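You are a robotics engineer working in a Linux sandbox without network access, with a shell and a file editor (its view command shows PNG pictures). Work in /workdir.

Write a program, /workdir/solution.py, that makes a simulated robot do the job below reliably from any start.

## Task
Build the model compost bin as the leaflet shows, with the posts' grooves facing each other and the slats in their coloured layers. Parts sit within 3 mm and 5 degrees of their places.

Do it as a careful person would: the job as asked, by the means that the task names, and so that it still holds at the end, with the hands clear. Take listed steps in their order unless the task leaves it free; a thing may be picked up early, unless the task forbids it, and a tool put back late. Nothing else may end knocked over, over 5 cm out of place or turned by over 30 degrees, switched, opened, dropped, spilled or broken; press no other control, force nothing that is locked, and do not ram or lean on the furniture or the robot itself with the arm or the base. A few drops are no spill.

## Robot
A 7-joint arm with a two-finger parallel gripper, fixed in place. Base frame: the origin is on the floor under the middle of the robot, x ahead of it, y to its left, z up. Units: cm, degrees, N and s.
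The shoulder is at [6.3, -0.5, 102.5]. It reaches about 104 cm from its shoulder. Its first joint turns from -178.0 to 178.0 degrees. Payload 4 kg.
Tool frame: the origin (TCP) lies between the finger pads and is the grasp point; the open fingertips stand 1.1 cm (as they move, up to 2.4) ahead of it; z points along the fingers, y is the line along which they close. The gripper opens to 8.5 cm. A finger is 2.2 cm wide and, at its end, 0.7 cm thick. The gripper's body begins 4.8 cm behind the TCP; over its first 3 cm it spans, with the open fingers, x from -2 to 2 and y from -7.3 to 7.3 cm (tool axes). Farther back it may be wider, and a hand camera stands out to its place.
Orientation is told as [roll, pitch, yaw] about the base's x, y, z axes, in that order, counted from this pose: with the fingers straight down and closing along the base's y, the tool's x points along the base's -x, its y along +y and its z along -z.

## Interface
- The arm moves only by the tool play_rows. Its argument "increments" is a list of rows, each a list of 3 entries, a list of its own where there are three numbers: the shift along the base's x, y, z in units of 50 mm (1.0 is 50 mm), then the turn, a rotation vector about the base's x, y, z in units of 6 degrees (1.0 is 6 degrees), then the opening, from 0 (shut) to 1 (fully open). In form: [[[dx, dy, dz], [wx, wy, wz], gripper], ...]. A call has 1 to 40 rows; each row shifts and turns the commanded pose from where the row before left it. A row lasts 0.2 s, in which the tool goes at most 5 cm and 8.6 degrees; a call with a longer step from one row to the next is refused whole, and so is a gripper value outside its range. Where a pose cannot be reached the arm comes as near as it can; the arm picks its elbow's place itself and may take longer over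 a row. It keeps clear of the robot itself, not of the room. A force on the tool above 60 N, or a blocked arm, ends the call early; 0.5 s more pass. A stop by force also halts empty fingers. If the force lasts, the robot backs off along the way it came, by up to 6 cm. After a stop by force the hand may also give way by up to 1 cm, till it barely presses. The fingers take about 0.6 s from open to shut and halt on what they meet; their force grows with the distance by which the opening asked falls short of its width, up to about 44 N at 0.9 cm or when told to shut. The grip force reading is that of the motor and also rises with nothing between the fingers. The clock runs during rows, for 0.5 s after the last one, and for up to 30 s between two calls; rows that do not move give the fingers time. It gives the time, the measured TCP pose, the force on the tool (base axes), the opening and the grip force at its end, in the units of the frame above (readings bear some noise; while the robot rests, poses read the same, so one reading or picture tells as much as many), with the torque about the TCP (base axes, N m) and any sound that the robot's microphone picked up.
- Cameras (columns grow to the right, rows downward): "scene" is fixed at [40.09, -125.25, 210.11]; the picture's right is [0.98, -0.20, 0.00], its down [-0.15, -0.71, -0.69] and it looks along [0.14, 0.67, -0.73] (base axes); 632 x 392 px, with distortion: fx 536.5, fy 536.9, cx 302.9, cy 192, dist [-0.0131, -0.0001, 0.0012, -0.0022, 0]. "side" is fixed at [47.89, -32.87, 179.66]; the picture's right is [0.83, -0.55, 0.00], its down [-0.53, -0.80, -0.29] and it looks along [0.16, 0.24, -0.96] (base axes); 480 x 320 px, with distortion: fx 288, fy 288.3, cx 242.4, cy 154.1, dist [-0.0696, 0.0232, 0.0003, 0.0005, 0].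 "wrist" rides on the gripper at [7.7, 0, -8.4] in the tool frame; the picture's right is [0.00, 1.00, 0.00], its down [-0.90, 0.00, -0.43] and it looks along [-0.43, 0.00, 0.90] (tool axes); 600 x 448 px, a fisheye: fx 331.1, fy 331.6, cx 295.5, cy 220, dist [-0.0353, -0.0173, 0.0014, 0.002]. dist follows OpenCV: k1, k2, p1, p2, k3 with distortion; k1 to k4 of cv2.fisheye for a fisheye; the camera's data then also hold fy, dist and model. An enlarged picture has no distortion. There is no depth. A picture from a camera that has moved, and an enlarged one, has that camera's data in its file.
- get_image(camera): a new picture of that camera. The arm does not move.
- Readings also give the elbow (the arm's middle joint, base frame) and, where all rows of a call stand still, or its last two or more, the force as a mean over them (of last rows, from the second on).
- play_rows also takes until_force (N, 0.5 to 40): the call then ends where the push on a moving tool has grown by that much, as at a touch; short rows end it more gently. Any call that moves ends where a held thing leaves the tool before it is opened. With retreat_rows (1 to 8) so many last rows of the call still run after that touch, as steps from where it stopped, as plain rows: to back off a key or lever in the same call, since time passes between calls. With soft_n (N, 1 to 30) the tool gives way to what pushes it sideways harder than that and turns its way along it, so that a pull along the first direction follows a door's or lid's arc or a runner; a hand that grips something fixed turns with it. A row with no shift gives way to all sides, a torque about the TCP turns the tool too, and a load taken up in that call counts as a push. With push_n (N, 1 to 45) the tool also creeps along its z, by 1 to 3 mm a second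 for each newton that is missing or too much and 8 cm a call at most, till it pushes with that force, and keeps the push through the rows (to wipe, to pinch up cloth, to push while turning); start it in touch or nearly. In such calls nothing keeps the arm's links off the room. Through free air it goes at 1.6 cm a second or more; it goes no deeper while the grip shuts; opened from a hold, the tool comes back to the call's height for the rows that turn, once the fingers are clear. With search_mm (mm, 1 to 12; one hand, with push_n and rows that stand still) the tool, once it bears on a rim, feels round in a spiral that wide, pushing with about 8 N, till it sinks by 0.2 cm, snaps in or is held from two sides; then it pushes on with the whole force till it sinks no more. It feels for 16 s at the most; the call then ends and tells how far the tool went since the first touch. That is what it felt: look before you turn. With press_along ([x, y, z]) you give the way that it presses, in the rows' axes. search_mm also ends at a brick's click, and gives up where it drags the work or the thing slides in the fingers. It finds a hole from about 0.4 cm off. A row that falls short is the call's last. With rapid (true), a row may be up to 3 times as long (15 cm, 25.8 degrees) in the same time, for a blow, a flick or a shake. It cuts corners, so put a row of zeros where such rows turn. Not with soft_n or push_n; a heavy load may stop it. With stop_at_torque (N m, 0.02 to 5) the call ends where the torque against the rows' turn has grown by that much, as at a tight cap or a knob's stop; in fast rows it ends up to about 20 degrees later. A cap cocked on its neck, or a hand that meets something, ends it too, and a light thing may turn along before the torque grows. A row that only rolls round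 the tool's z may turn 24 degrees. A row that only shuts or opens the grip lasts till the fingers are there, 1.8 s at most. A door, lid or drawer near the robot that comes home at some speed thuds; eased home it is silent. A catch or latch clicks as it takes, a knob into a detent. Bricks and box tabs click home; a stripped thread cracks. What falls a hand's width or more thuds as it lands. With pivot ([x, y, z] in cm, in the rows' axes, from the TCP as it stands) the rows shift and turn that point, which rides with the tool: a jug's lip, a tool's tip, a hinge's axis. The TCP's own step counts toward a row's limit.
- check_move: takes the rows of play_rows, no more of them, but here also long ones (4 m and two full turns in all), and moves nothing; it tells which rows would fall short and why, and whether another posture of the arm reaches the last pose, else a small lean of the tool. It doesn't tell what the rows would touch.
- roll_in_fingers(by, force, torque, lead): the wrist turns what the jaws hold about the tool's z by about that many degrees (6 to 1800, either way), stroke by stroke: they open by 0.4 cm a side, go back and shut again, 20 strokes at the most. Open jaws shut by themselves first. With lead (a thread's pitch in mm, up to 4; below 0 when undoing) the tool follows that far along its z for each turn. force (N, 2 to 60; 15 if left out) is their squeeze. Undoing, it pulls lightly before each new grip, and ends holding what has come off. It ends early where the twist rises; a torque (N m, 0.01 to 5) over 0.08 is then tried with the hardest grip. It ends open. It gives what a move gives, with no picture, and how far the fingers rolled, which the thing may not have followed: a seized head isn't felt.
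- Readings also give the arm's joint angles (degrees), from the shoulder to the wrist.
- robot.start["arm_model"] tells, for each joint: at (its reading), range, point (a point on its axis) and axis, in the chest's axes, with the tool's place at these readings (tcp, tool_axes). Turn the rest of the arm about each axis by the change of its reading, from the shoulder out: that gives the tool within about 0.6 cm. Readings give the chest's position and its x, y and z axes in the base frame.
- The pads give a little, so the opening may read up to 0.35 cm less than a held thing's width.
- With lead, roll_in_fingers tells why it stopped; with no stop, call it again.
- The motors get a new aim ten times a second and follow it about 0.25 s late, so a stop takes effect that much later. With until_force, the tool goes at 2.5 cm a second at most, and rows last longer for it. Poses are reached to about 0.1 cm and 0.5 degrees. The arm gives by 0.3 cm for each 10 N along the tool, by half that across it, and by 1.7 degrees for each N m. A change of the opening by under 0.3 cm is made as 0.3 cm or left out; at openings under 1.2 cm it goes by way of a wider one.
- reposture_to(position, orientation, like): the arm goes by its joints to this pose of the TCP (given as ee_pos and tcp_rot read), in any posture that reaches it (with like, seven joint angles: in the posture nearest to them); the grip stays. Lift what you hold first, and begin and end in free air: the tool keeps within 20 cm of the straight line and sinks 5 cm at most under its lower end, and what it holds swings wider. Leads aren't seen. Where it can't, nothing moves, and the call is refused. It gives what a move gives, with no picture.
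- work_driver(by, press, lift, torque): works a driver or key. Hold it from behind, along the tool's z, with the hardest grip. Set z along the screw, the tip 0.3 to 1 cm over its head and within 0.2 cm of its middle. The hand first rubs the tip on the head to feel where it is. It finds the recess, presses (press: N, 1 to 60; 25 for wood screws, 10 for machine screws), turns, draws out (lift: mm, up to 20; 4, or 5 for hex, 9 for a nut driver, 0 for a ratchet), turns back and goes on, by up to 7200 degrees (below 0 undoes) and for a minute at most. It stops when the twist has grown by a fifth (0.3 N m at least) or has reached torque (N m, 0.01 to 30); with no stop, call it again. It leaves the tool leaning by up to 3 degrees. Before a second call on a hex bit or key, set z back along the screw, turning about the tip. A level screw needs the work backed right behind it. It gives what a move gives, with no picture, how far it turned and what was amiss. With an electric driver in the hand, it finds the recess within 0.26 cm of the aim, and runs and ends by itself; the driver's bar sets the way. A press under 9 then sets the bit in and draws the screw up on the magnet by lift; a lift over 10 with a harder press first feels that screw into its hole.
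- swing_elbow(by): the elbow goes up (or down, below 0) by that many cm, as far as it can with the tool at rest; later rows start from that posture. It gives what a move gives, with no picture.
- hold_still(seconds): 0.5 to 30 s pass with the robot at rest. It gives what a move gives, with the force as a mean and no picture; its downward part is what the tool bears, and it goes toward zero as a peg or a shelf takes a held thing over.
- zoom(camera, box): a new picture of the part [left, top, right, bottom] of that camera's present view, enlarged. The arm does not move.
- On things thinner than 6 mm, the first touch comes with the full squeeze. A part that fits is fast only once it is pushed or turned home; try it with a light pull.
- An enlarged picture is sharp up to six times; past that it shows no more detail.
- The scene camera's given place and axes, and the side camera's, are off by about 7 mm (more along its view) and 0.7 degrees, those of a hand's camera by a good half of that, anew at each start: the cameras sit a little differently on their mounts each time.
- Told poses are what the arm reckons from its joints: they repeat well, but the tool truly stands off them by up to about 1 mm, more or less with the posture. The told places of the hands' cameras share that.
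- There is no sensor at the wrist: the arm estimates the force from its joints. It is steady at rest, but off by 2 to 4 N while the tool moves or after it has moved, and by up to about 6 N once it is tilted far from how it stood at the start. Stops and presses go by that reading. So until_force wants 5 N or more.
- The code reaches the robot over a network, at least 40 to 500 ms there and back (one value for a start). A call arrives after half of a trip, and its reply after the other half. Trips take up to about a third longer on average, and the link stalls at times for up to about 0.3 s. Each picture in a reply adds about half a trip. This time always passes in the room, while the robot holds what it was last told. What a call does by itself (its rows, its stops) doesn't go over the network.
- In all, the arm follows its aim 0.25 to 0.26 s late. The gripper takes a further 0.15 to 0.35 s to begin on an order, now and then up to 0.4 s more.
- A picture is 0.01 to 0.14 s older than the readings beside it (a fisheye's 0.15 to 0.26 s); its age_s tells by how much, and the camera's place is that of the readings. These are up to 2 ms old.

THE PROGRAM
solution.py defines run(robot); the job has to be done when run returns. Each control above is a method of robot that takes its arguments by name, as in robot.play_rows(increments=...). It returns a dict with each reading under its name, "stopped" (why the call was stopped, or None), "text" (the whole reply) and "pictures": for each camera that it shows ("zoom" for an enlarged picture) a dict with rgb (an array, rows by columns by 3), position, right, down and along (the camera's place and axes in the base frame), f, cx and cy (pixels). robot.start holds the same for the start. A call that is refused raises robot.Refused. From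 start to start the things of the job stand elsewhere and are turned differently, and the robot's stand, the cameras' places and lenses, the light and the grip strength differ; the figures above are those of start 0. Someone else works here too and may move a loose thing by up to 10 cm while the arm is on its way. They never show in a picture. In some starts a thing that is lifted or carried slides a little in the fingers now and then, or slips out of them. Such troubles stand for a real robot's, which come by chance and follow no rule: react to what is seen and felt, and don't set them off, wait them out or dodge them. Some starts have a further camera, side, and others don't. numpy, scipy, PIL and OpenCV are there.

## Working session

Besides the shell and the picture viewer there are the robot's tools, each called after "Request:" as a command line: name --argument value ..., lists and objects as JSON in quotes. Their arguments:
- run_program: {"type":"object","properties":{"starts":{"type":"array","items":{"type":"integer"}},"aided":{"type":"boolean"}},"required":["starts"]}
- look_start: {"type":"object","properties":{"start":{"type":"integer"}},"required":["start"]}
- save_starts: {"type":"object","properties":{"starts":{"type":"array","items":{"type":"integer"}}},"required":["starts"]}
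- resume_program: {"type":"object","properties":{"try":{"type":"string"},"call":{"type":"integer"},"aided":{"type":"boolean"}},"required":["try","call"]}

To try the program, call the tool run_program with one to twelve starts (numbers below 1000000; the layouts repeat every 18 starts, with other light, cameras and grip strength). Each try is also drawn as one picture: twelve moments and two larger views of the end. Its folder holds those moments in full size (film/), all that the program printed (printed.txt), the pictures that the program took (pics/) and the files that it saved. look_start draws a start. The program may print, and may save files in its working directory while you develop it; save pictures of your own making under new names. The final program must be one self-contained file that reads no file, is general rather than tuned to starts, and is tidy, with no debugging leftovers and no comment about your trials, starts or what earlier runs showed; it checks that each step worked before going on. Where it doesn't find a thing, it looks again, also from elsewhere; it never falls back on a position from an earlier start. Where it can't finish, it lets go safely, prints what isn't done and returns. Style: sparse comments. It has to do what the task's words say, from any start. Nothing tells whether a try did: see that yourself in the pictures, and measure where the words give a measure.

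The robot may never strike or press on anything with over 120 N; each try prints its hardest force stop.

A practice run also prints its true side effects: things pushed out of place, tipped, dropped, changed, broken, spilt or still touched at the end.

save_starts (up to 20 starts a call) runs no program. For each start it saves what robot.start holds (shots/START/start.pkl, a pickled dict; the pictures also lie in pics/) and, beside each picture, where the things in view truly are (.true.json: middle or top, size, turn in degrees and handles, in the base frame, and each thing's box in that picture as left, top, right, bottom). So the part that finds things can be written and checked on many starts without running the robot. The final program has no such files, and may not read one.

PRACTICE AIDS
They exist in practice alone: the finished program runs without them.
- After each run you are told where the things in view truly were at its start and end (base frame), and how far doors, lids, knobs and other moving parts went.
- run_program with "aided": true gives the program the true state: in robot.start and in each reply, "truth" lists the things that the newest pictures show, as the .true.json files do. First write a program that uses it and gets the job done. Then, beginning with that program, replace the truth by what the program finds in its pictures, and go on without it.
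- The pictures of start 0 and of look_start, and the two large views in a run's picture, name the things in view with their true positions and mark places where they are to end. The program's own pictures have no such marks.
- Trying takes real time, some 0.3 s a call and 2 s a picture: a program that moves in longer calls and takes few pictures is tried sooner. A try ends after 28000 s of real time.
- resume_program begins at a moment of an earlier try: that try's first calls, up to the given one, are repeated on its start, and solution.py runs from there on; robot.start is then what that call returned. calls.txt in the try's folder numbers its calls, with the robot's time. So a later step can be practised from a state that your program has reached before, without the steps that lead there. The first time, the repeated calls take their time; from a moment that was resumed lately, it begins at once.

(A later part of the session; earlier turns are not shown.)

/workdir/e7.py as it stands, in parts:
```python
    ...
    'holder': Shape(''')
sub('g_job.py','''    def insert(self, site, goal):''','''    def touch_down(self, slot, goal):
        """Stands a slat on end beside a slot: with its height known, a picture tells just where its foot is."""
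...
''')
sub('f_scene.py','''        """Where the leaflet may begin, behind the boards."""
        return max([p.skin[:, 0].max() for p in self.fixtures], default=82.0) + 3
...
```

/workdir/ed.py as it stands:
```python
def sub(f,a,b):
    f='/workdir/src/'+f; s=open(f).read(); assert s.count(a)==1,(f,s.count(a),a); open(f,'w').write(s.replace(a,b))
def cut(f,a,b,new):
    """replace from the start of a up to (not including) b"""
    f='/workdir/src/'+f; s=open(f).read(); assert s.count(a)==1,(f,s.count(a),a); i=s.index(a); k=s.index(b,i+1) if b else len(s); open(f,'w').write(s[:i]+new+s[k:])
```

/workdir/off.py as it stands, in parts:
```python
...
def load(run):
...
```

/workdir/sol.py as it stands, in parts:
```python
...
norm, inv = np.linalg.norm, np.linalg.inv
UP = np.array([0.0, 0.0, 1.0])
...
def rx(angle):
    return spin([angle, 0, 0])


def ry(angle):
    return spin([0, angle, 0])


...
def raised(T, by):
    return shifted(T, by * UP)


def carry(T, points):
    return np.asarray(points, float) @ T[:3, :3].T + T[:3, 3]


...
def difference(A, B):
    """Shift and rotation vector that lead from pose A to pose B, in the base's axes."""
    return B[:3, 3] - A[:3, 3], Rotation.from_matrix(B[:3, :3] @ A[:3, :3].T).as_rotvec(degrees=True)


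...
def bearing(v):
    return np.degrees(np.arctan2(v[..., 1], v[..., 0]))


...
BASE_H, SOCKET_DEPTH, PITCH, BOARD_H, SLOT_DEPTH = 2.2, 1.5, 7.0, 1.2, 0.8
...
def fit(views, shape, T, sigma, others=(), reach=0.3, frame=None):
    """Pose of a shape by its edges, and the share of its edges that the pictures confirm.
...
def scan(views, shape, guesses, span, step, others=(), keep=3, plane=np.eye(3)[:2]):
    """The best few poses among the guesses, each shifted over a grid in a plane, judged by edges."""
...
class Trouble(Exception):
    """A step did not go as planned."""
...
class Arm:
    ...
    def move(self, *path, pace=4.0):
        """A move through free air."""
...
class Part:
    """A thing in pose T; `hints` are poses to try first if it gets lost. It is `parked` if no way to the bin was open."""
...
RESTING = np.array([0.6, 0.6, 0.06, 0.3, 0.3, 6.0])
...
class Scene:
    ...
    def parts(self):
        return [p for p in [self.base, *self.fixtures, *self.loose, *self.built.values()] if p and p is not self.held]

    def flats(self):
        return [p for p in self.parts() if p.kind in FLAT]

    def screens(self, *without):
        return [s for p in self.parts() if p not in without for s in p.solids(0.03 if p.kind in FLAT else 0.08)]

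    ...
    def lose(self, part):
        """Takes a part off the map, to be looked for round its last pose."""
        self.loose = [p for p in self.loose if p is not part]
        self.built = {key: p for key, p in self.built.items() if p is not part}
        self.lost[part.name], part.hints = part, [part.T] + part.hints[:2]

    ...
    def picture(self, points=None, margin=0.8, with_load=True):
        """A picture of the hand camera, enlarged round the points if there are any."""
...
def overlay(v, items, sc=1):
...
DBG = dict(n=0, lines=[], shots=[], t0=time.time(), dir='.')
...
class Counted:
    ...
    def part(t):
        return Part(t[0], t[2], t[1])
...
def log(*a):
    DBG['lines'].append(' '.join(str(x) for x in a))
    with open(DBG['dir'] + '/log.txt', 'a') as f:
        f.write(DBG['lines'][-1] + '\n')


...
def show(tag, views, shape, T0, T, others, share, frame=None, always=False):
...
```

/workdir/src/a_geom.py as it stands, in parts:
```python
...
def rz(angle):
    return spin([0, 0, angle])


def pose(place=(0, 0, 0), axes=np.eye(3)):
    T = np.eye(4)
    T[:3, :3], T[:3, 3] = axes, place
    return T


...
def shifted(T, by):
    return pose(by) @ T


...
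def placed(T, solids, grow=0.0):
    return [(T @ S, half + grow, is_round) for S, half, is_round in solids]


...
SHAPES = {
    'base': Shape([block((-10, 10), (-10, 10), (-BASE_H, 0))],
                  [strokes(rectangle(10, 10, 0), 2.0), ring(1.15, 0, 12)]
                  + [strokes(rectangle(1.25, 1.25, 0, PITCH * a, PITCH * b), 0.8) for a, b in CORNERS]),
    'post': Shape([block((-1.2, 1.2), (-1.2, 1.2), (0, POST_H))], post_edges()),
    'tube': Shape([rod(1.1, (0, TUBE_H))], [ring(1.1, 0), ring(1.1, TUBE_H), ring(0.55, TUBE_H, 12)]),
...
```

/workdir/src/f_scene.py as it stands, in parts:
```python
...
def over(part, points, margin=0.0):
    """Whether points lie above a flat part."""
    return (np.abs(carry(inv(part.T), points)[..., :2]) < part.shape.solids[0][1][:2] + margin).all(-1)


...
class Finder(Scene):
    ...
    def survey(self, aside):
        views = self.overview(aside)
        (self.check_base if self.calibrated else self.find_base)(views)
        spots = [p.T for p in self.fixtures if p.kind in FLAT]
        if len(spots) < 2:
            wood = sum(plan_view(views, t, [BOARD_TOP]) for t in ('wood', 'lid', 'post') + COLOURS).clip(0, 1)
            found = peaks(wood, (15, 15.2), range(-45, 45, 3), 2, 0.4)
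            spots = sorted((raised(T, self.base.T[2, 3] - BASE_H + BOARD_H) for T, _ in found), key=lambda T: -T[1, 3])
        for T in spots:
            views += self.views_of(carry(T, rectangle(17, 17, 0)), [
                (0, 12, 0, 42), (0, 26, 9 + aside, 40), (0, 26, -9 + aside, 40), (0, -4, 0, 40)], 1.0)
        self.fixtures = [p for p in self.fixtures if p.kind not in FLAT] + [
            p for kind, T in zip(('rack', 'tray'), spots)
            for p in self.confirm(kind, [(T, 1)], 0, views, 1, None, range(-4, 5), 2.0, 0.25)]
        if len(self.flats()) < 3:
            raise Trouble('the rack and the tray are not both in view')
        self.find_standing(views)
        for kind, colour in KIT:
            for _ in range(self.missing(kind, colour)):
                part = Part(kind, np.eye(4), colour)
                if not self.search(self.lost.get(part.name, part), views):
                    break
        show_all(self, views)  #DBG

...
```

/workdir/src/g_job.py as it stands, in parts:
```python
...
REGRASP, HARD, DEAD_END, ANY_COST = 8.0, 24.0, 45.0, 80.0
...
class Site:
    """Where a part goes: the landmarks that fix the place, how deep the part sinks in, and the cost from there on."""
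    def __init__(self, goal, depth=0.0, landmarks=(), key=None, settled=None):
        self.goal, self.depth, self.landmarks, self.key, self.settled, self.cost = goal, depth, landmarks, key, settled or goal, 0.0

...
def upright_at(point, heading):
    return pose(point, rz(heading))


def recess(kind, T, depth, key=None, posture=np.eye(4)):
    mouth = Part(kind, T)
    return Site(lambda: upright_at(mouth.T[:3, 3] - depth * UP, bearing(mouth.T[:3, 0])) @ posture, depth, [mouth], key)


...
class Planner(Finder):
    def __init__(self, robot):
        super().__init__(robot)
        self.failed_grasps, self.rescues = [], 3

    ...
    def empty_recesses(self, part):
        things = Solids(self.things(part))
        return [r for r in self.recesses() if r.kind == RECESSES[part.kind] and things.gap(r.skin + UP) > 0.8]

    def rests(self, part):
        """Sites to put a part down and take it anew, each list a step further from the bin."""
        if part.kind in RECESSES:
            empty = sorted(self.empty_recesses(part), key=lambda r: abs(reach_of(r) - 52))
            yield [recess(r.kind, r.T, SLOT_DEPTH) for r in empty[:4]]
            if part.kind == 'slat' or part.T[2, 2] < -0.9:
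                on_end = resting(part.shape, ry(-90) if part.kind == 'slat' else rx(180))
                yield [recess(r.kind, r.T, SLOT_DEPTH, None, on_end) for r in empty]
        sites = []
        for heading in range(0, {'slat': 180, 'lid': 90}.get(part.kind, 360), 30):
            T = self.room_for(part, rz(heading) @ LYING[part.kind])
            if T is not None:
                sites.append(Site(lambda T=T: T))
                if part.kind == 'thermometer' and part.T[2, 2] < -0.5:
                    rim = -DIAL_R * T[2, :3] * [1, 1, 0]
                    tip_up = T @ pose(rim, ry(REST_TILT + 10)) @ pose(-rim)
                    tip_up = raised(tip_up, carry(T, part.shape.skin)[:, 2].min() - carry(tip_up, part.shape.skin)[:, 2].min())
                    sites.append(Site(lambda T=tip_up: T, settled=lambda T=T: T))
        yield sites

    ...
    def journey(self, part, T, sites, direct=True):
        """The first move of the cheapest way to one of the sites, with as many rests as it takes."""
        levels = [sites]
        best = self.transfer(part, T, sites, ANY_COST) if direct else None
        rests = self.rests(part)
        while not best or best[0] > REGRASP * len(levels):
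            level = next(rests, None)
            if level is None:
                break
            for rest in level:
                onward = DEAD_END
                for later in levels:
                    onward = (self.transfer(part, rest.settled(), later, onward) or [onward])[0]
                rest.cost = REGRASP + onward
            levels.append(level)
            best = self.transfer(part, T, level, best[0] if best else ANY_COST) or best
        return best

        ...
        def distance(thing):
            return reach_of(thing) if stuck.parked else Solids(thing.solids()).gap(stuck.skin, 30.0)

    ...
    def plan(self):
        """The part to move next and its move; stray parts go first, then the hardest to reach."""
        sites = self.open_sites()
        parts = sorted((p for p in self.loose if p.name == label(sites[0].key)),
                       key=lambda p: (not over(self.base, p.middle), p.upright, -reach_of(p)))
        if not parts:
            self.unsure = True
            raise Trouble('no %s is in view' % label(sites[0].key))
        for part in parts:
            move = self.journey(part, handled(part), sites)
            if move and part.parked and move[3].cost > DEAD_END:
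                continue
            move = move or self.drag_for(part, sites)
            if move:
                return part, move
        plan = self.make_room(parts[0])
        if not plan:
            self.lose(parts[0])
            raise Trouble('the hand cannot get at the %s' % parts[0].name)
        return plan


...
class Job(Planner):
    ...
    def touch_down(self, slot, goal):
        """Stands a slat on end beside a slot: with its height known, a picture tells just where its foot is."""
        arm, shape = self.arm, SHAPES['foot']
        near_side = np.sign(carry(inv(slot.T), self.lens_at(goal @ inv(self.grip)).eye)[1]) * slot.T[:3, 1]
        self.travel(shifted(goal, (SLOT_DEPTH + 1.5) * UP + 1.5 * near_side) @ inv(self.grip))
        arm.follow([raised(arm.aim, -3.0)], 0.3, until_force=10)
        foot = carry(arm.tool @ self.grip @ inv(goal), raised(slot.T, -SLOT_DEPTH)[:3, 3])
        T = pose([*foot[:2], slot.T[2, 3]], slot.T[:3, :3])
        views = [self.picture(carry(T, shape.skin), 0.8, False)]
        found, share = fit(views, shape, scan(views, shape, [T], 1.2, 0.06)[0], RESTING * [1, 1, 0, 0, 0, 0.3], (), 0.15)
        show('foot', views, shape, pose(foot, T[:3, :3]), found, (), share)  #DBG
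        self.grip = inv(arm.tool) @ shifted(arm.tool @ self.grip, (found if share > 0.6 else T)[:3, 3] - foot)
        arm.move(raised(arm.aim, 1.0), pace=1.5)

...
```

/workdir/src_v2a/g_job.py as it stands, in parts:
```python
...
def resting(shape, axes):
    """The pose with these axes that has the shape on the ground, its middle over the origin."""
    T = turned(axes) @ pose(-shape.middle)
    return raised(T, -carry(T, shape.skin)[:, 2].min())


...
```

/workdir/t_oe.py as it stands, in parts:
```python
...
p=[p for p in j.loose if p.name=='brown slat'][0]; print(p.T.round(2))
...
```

View /workdir/view/t.png

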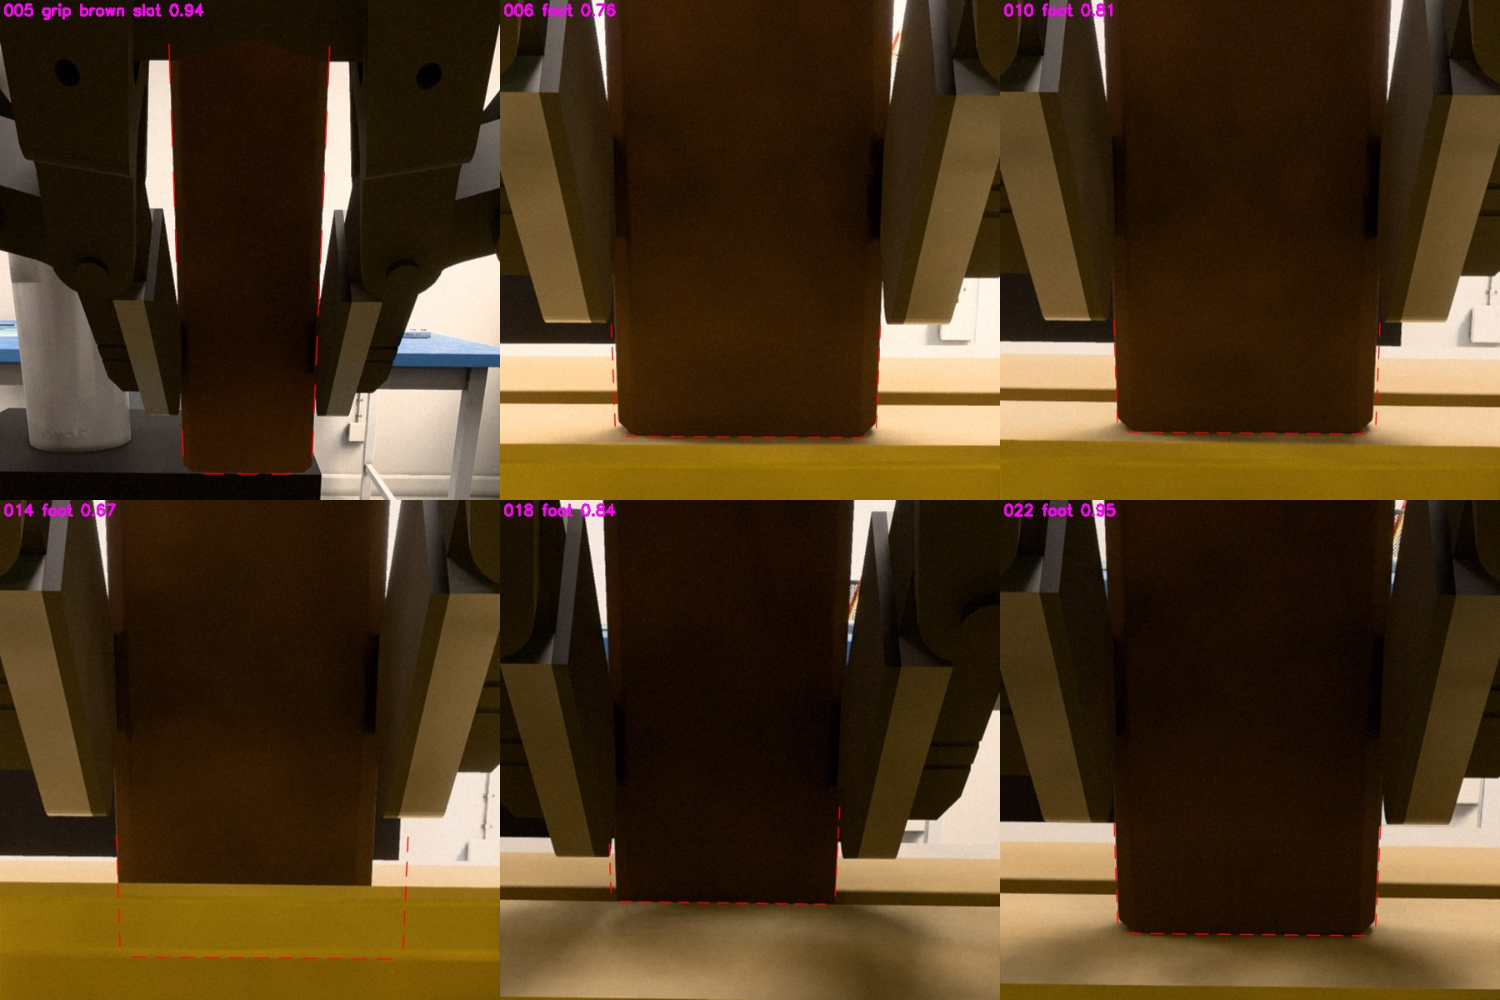

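```bash
cd /workdir; sed -n 205,251p src/a_geom.py; cat > t_ft.py <<'E'
from off import *
sol.log=lambda *a:None
shape=SHAPES['foot']; ims=[]
for run,shots,slotT,feet in (('036_start110',(10,14,26),pose([48.61,15.94,75.18],rz(89.9)),((50.31,15.84),(50.2,15.92),(50.38,15.95))),):
    d=load(run)
    for k,f in zip(shots,feet):
        v=d['view'](k-1)
        T=pose([*f,75.18],slotT[:3,:3])
        S,sh=fit([v],SHAPES['slot'],slotT,[0.01,0.1,0.1,0,0,0.1],placed(T,shape.solids,0.3),0.1)
        e=S[:3,3]-slotT[:3,3]
        F,s2=fit([v],shape,scan([v],shape,[shifted(T,e)],0.6,0.06)[0],[0.6,0.6,0.01,0,0,2],(),0.15)
        print(k,'slot',e.round(3),'%.2f'%sh,'foot',(F[:3,3]-e).round(2),'%.2f'%s2,'was',f,'eye',v.eye.round(1),'tool',v.tool[:3,3].round(2))
        F2,s3=fit([v],shape,F,[0.6,0.6,0.3,0,0,2],(),0.15); print('    free z',F2[:3,3].round(2),s3)
        ims.append(cv2.resize(overlay(v,[(shape,F,[],(255,0,0)),(SHAPES['slot'],S,placed(T,shape.solids,0.3),(0,0,255))]),(600,600)))
cv2.imwrite('view/t.png',np.hstack(ims))
E
python t_ft.py 2>&1 | tail -8
```

```text
    def __init__(self, solids, lines, core=None):
        self.solids, self.lines = solids, np.concatenate(lines)
        self.core = Solids(placed(np.eye(4), core or solids, -0.012))
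        self.skin = skin(solids, 0.8)
        self.middle = (self.skin.min(0) + self.skin.max(0)) / 2
        self.points, self.normals = patches(solids[0])

    def facets(self, T, eye):
        """Surface points in pose T, and the area that each shows to an eye."""
        points = carry(T, self.points)
        return points, np.maximum(0, (self.normals @ T[:3, :3].T * unit(eye - points)).sum(1))

    def edges(self, eye):
        """The edge segments that an eye (in the shape's frame) sees."""
        lines = [self.lines]
        for S, (radius, _, h), is_round in self.solids:
            if is_round and norm(eye[:2]) > radius:
                for side in (1, -1):
                    a = np.arctan2(eye[1], eye[0]) + side * np.arccos(radius / norm(eye[:2]))
                    p = S[:3, 3] + [radius * np.cos(a), radius * np.sin(a), 0]
                    lines.append(strokes([p - h * UP, p + h * UP], min(h, 1.1), False))
        lines = np.concatenate(lines)
        return lines[~self.core.hide(eye, lines.mean(1))]


class Plank(Shape):
    """A board on edge, with its long edges bevelled."""

    def __init__(self, length, thickness, height, bevel):
        a, b = length / 2 - 0.02, thickness / 2

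        def long_edges(y, z):
            return [strokes([[-a, v, w], [a, v, w]], 1.2, False) for v in (-y, y) for w in (z, height - z)]

        ends = [strokes([[x, y, 0.2], [x, y, height - 0.2]], 1.0, False) for x in (-a, a) for y in (-b, b)]
        tips = [strokes([[x, 0.08 - b, z], [x, b - 0.08, z]], 0.11, False) for x in (-a, a) for z in (0.04, height - 0.04)]
        super().__init__([block((-length / 2, length / 2), (-b, b), (0, height))], long_edges(b, bevel) + ends + tips,
                         [block((-a, a), (-b, b), (bevel, height - bevel))])
        self.outline = np.concatenate(long_edges(b - bevel, 0) + ends)
        self.body = self.core.plus(placed(np.eye(4), [block((-a, a), (bevel - b, b - bevel), (0, height))], -0.012))

    def edges(self, eye):
        """Seen on its face, only its outline shows well."""
        if abs(eye[1]) < abs(eye[2] - self.middle[2]):
            return super().edges(eye)
        return self.outline[np.isinf(self.body.hit(eye, self.outline.mean(1) - eye))]

10 slot [ 0.   -0.   -0.05] 1.00 foot [50.14 15.86 75.18] 1.00 was (50.31, 15.84) eye [63.7 15.8 79.2] tool [52.34 15.88 78.96]
    free z [50.13 15.86 75.12] 1.0
14 slot [ 0.    0.   -0.06] 1.00 foot [50.02 15.89 75.18] 1.00 was (50.2, 15.92) eye [63.7 16.3 79.2] tool [52.21 15.97 78.94]
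    free z [50.03 15.89 75.13] 1.0
26 slot [ 0.    0.   -0.04] 1.00 foot [50.28 15.95 75.18] 0.95 was (50.38, 15.95) eye [63.8 16.  79.7] tool [52.43 15.97 79.03]
    free z [50.28 15.95 75.14] 0.9473684210526315
```

View /workdir/view/t.png

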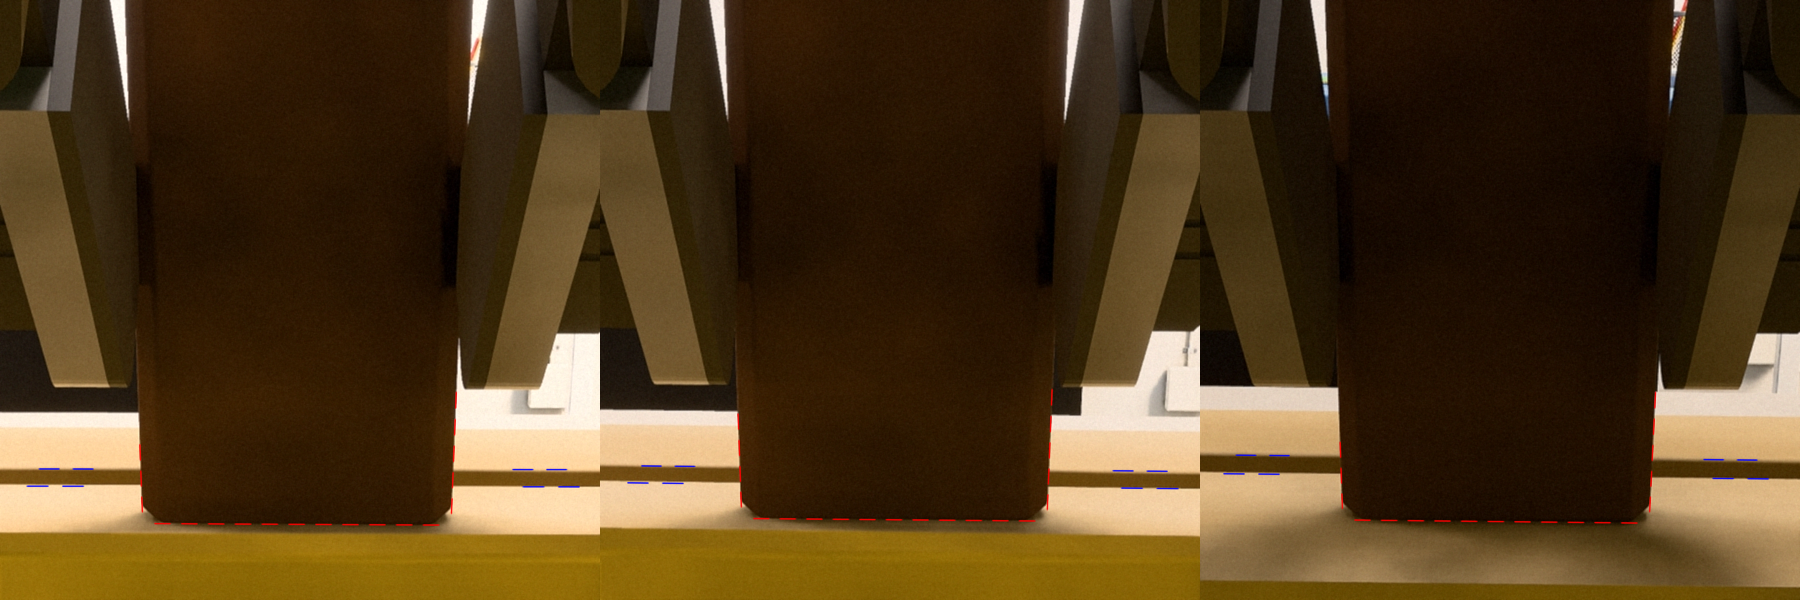

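```bash
cd /workdir; python - <<'E'
from ed import *
cut('g_job.py','        views = [self.picture(carry(T, shape.skin), 0.8, False)]\n        found, share = fit(views, shape, scan(','        arm.move(raised(arm.aim, 1.0), pace=1.5)','''        views, others = [self.picture(carry(T, shape.skin), 1.5, False)], self.screens(*self.flats())
        seen, share = fit(views, slot.shape, slot.T, [0, 0.1, 0.1, 0, 0, 0.1], others + placed(T, shape.solids, 0.3), 0.1)
        error = (seen - slot.T)[:3, 3] * (share > 0.6)
        log('   slot error', error, '%.2f' % share)  #DBG
        guess = scan(views, shape, [shifted(T, error)], 1.2, 0.06, others)[0]
        found, share = fit(views, shape, guess, RESTING * [1, 1, 0, 0, 0, 0.3], others, 0.15)
        show('foot', views, shape, pose(foot, T[:3, :3]), found, others, share)  #DBG
        self.grip = inv(arm.tool) @ shifted(arm.tool @ self.grip, (found[:3, 3] - error if share > 0.6 else T[:3, 3]) - foot)
''')
sub('g_job.py','"""Stands a slat on end beside a slot: with its height known, a picture tells just where its foot is."""','"""Stands a slat on end beside a slot: with both at one height, a picture tells just how far apart they are."""')
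sub('g_job.py','''                on_end = resting(part.shape, ry(-90) if part.kind == 'slat' else rx(180))
                yield [recess(r.kind, r.T, SLOT_DEPTH, None, on_end) for r in empty]
''','''                on_end = resting(part.shape, ry(-90) if part.kind == 'slat' else rx(180))
                sites = [recess(r.kind, r.T, SLOT_DEPTH, None, on_end) for r in empty]
                for site in sites:
                    site.cost = HARD * (abs(part.T[2, 0]) > 0.9 and part is not self.held)
                yield sites
''')
sub('g_job.py','rest.cost = REGRASP + onward','rest.cost += REGRASP + onward')
sub('g_job.py','''            self.lose(parts[0])
            raise Trouble('the hand cannot''','''            self.lose(parts[0])
            self.unsure = True
            raise Trouble('the hand cannot''')
E
sed -n 86,97p src/b_vision.py; grep -l "cannot get at" runs/*/log.txt | tr '\n' ' '; grep -n "def Site\|class Site" -A8 src/g_job.py
```

```text
    def misfit(self, lines, matches):
        """Distances (cm) of segments from the edges that they were matched to."""
        point, normal = matches[:2]
        return ((self.project(lines).mean(1) - point) * normal).sum(1) / self.scale(lines.mean(1))


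def descend(residual, x, sigma, weight, noise, rounds=4):
    """Robust least squares with a prior of the given spread around zero; spread 0 fixes a value."""
    free = np.flatnonzero(sigma)
    x = np.array(x, float)
    for _ in range(rounds):
        r = residual(x)
runs/016_start3/log.txt runs/017_start11/log.txt runs/017_start3/log.txt runs/017_start4/log.txt runs/017_start8/log.txt runs/020_start42/log.txt runs/020_start49/log.txt runs/030_start100/log.txt runs/034_start110/log.txt runs/036_start110/log.txt 13:class Site:
14-    """Where a part goes: the landmarks that fix the place, how deep the part sinks in, and the cost from there on."""
15-
16-    def __init__(self, goal, depth=0.0, landmarks=(), key=None, settled=None):
17-        self.goal, self.depth, self.landmarks, self.key, self.settled, self.cost = goal, depth, landmarks, key, settled or goal, 0.0
18-
19-    def goals(self, kind):
20-        return self.goal() @ (yaws(4) if kind == 'post' and not self.key else TWINS[kind])
21-
```

```bash
cd /workdir; python - <<'E'
from ed import *
sub('g_job.py','''                sites = [recess(r.kind, r.T, SLOT_DEPTH, None, on_end) for r in empty]
                for site in sites:
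                    site.cost = HARD * (abs(part.T[2, 0]) > 0.9 and part is not self.held)
                yield sites
''','''                again = abs(part.T[2, 0]) > 0.9 and part is not self.held
                yield [recess(r.kind, r.T, SLOT_DEPTH, None, on_end, HARD * again) for r in empty]
''')
sub('g_job.py','''    def __init__(self, goal, depth=0.0, landmarks=(), key=None, settled=None):
        self.goal, self.depth, self.landmarks, self.key, self.settled, self.cost = goal, depth, landmarks, key, settled or goal, 0.0
''','''    def __init__(self, goal, depth=0.0, landmarks=(), key=None, settled=None, cost=0.0):
        self.goal, self.depth, self.landmarks, self.key = goal, depth, landmarks, key
        self.settled, self.cost = settled or goal, cost
''')
sub('g_job.py','''def recess(kind, T, depth, key=None, posture=np.eye(4)):
    mouth = Part(kind, T)
    return Site(lambda: upright_at(mouth.T[:3, 3] - depth * UP, bearing(mouth.T[:3, 0])) @ posture, depth, [mouth], key)
''','''def recess(kind, T, depth, key=None, posture=np.eye(4), cost=0.0):
    mouth = Part(kind, T)
    return Site(lambda: upright_at(mouth.T[:3, 3] - depth * UP, bearing(mouth.T[:3, 0])) @ posture, depth, [mouth], key, cost=cost)
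''')
sub('g_job.py','''            sites = []
            for r in self.empty_recesses(slat):
                if distance(r) > distance(slat) + 3:
                    sites.append(recess(r.kind, r.T, SLOT_DEPTH))
                    sites[-1].cost = 40 / distance(r)
''','''            sites = [recess(r.kind, r.T, SLOT_DEPTH, cost=40 / distance(r))
                     for r in self.empty_recesses(slat) if distance(r) > distance(slat) + 3]
''')
sub('f_scene.py','''        if len(self.flats()) < 3:
            raise Trouble('the rack and the tray are not both in view')
''','''        if len(self.flats()) < 3:
            raise Trouble('the rack and the tray are not both in view')
        for board, before in zip(self.flats()[1:], spots):
            if norm(difference(before, board.T)[0]) > 0.4:
                self.loose = [p for p in self.loose if not over(board, p.middle)]
''')
E
python build.py --lib; python t_oe.py | head -8 | tail -2; grep -h "cannot get at" -B3 runs/020_start42/log.txt runs/020_start49/log.txt runs/030_start100/log.txt | grep "keep\|TROUBLE" | cut -c1-150 | head
```

```text
2380 lines
21.9 w 0.6 G [ 5.2 -0.   3.8] pick z [-0.16 -0.57 -0.81] y [ 0.98 -0.02 -0.18] x [-0.09  0.82 -0.56] place z [ 0.   -0.82 -0.57] None 9.3 eff 3.9 2.6
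rest [53.6 16.  76. ] [0. 0. 1.] 1.3 w 0.6 G [ 2.6 -0.   3.8] pick z [ 0.   -0.09 -1.  ] y [-1. -0.  0.] x [ 0.   -1.    0.09] place z [ 0.09  0.   -1.  ] ('slat', 2, 0) 0.0 eff 0.0 0.0
   keep green slat 0.78 gap -0.48 [63.45 15.95 76.01] [-0. -1.  0.] [-0.03  0.    1.  ] 
TROUBLE the hand cannot get at the brown slat t 1502.0 call 666 [58.73  1.19 91.71]
TROUBLE the hand cannot get at the yellow slat t 2473.8 call 1078 [ 42.64 -10.61  91.3 ]
TROUBLE the hand cannot get at the yellow slat t 1411.5 call 708 [50.95  2.87 91.25]
   keep yellow slat 0.64 gap -0.62 [63.67 31.38 75.37] [-0. -1.  0.] [0.61 0.   0.79] 
TROUBLE the hand cannot get at the yellow slat t 1442.9 call 723 [62.9  16.37 88.73]
   keep yellow slat 0.68 gap -0.61 [63.86 31.42 75.22] [ 0. -1. -0.] [ 0.48 -0.    0.88] 
TROUBLE the hand cannot get at the yellow slat t 1475.6 call 738 [62.96 16.1  88.74]
   keep yellow slat 0.76 gap -0.61 [63.79 31.4  75.2 ] [ 0. -1. -0.] [ 0.51 -0.    0.86] 
TROUBLE the hand cannot get at the yellow slat t 1509.7 call 753 [63.14 16.08 88.77]
```

```bash
cd /workdir; python build.py --final; python lint.py; cp solution.py final_v2h.py; rm -rf src_v2h; cp -r src src_v2h; python build.py --drops "slat=0.4,most=4"
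```

```text
2118 lines
once: ['run']
undefined: set()
attrs never read set()
2380 lines
```

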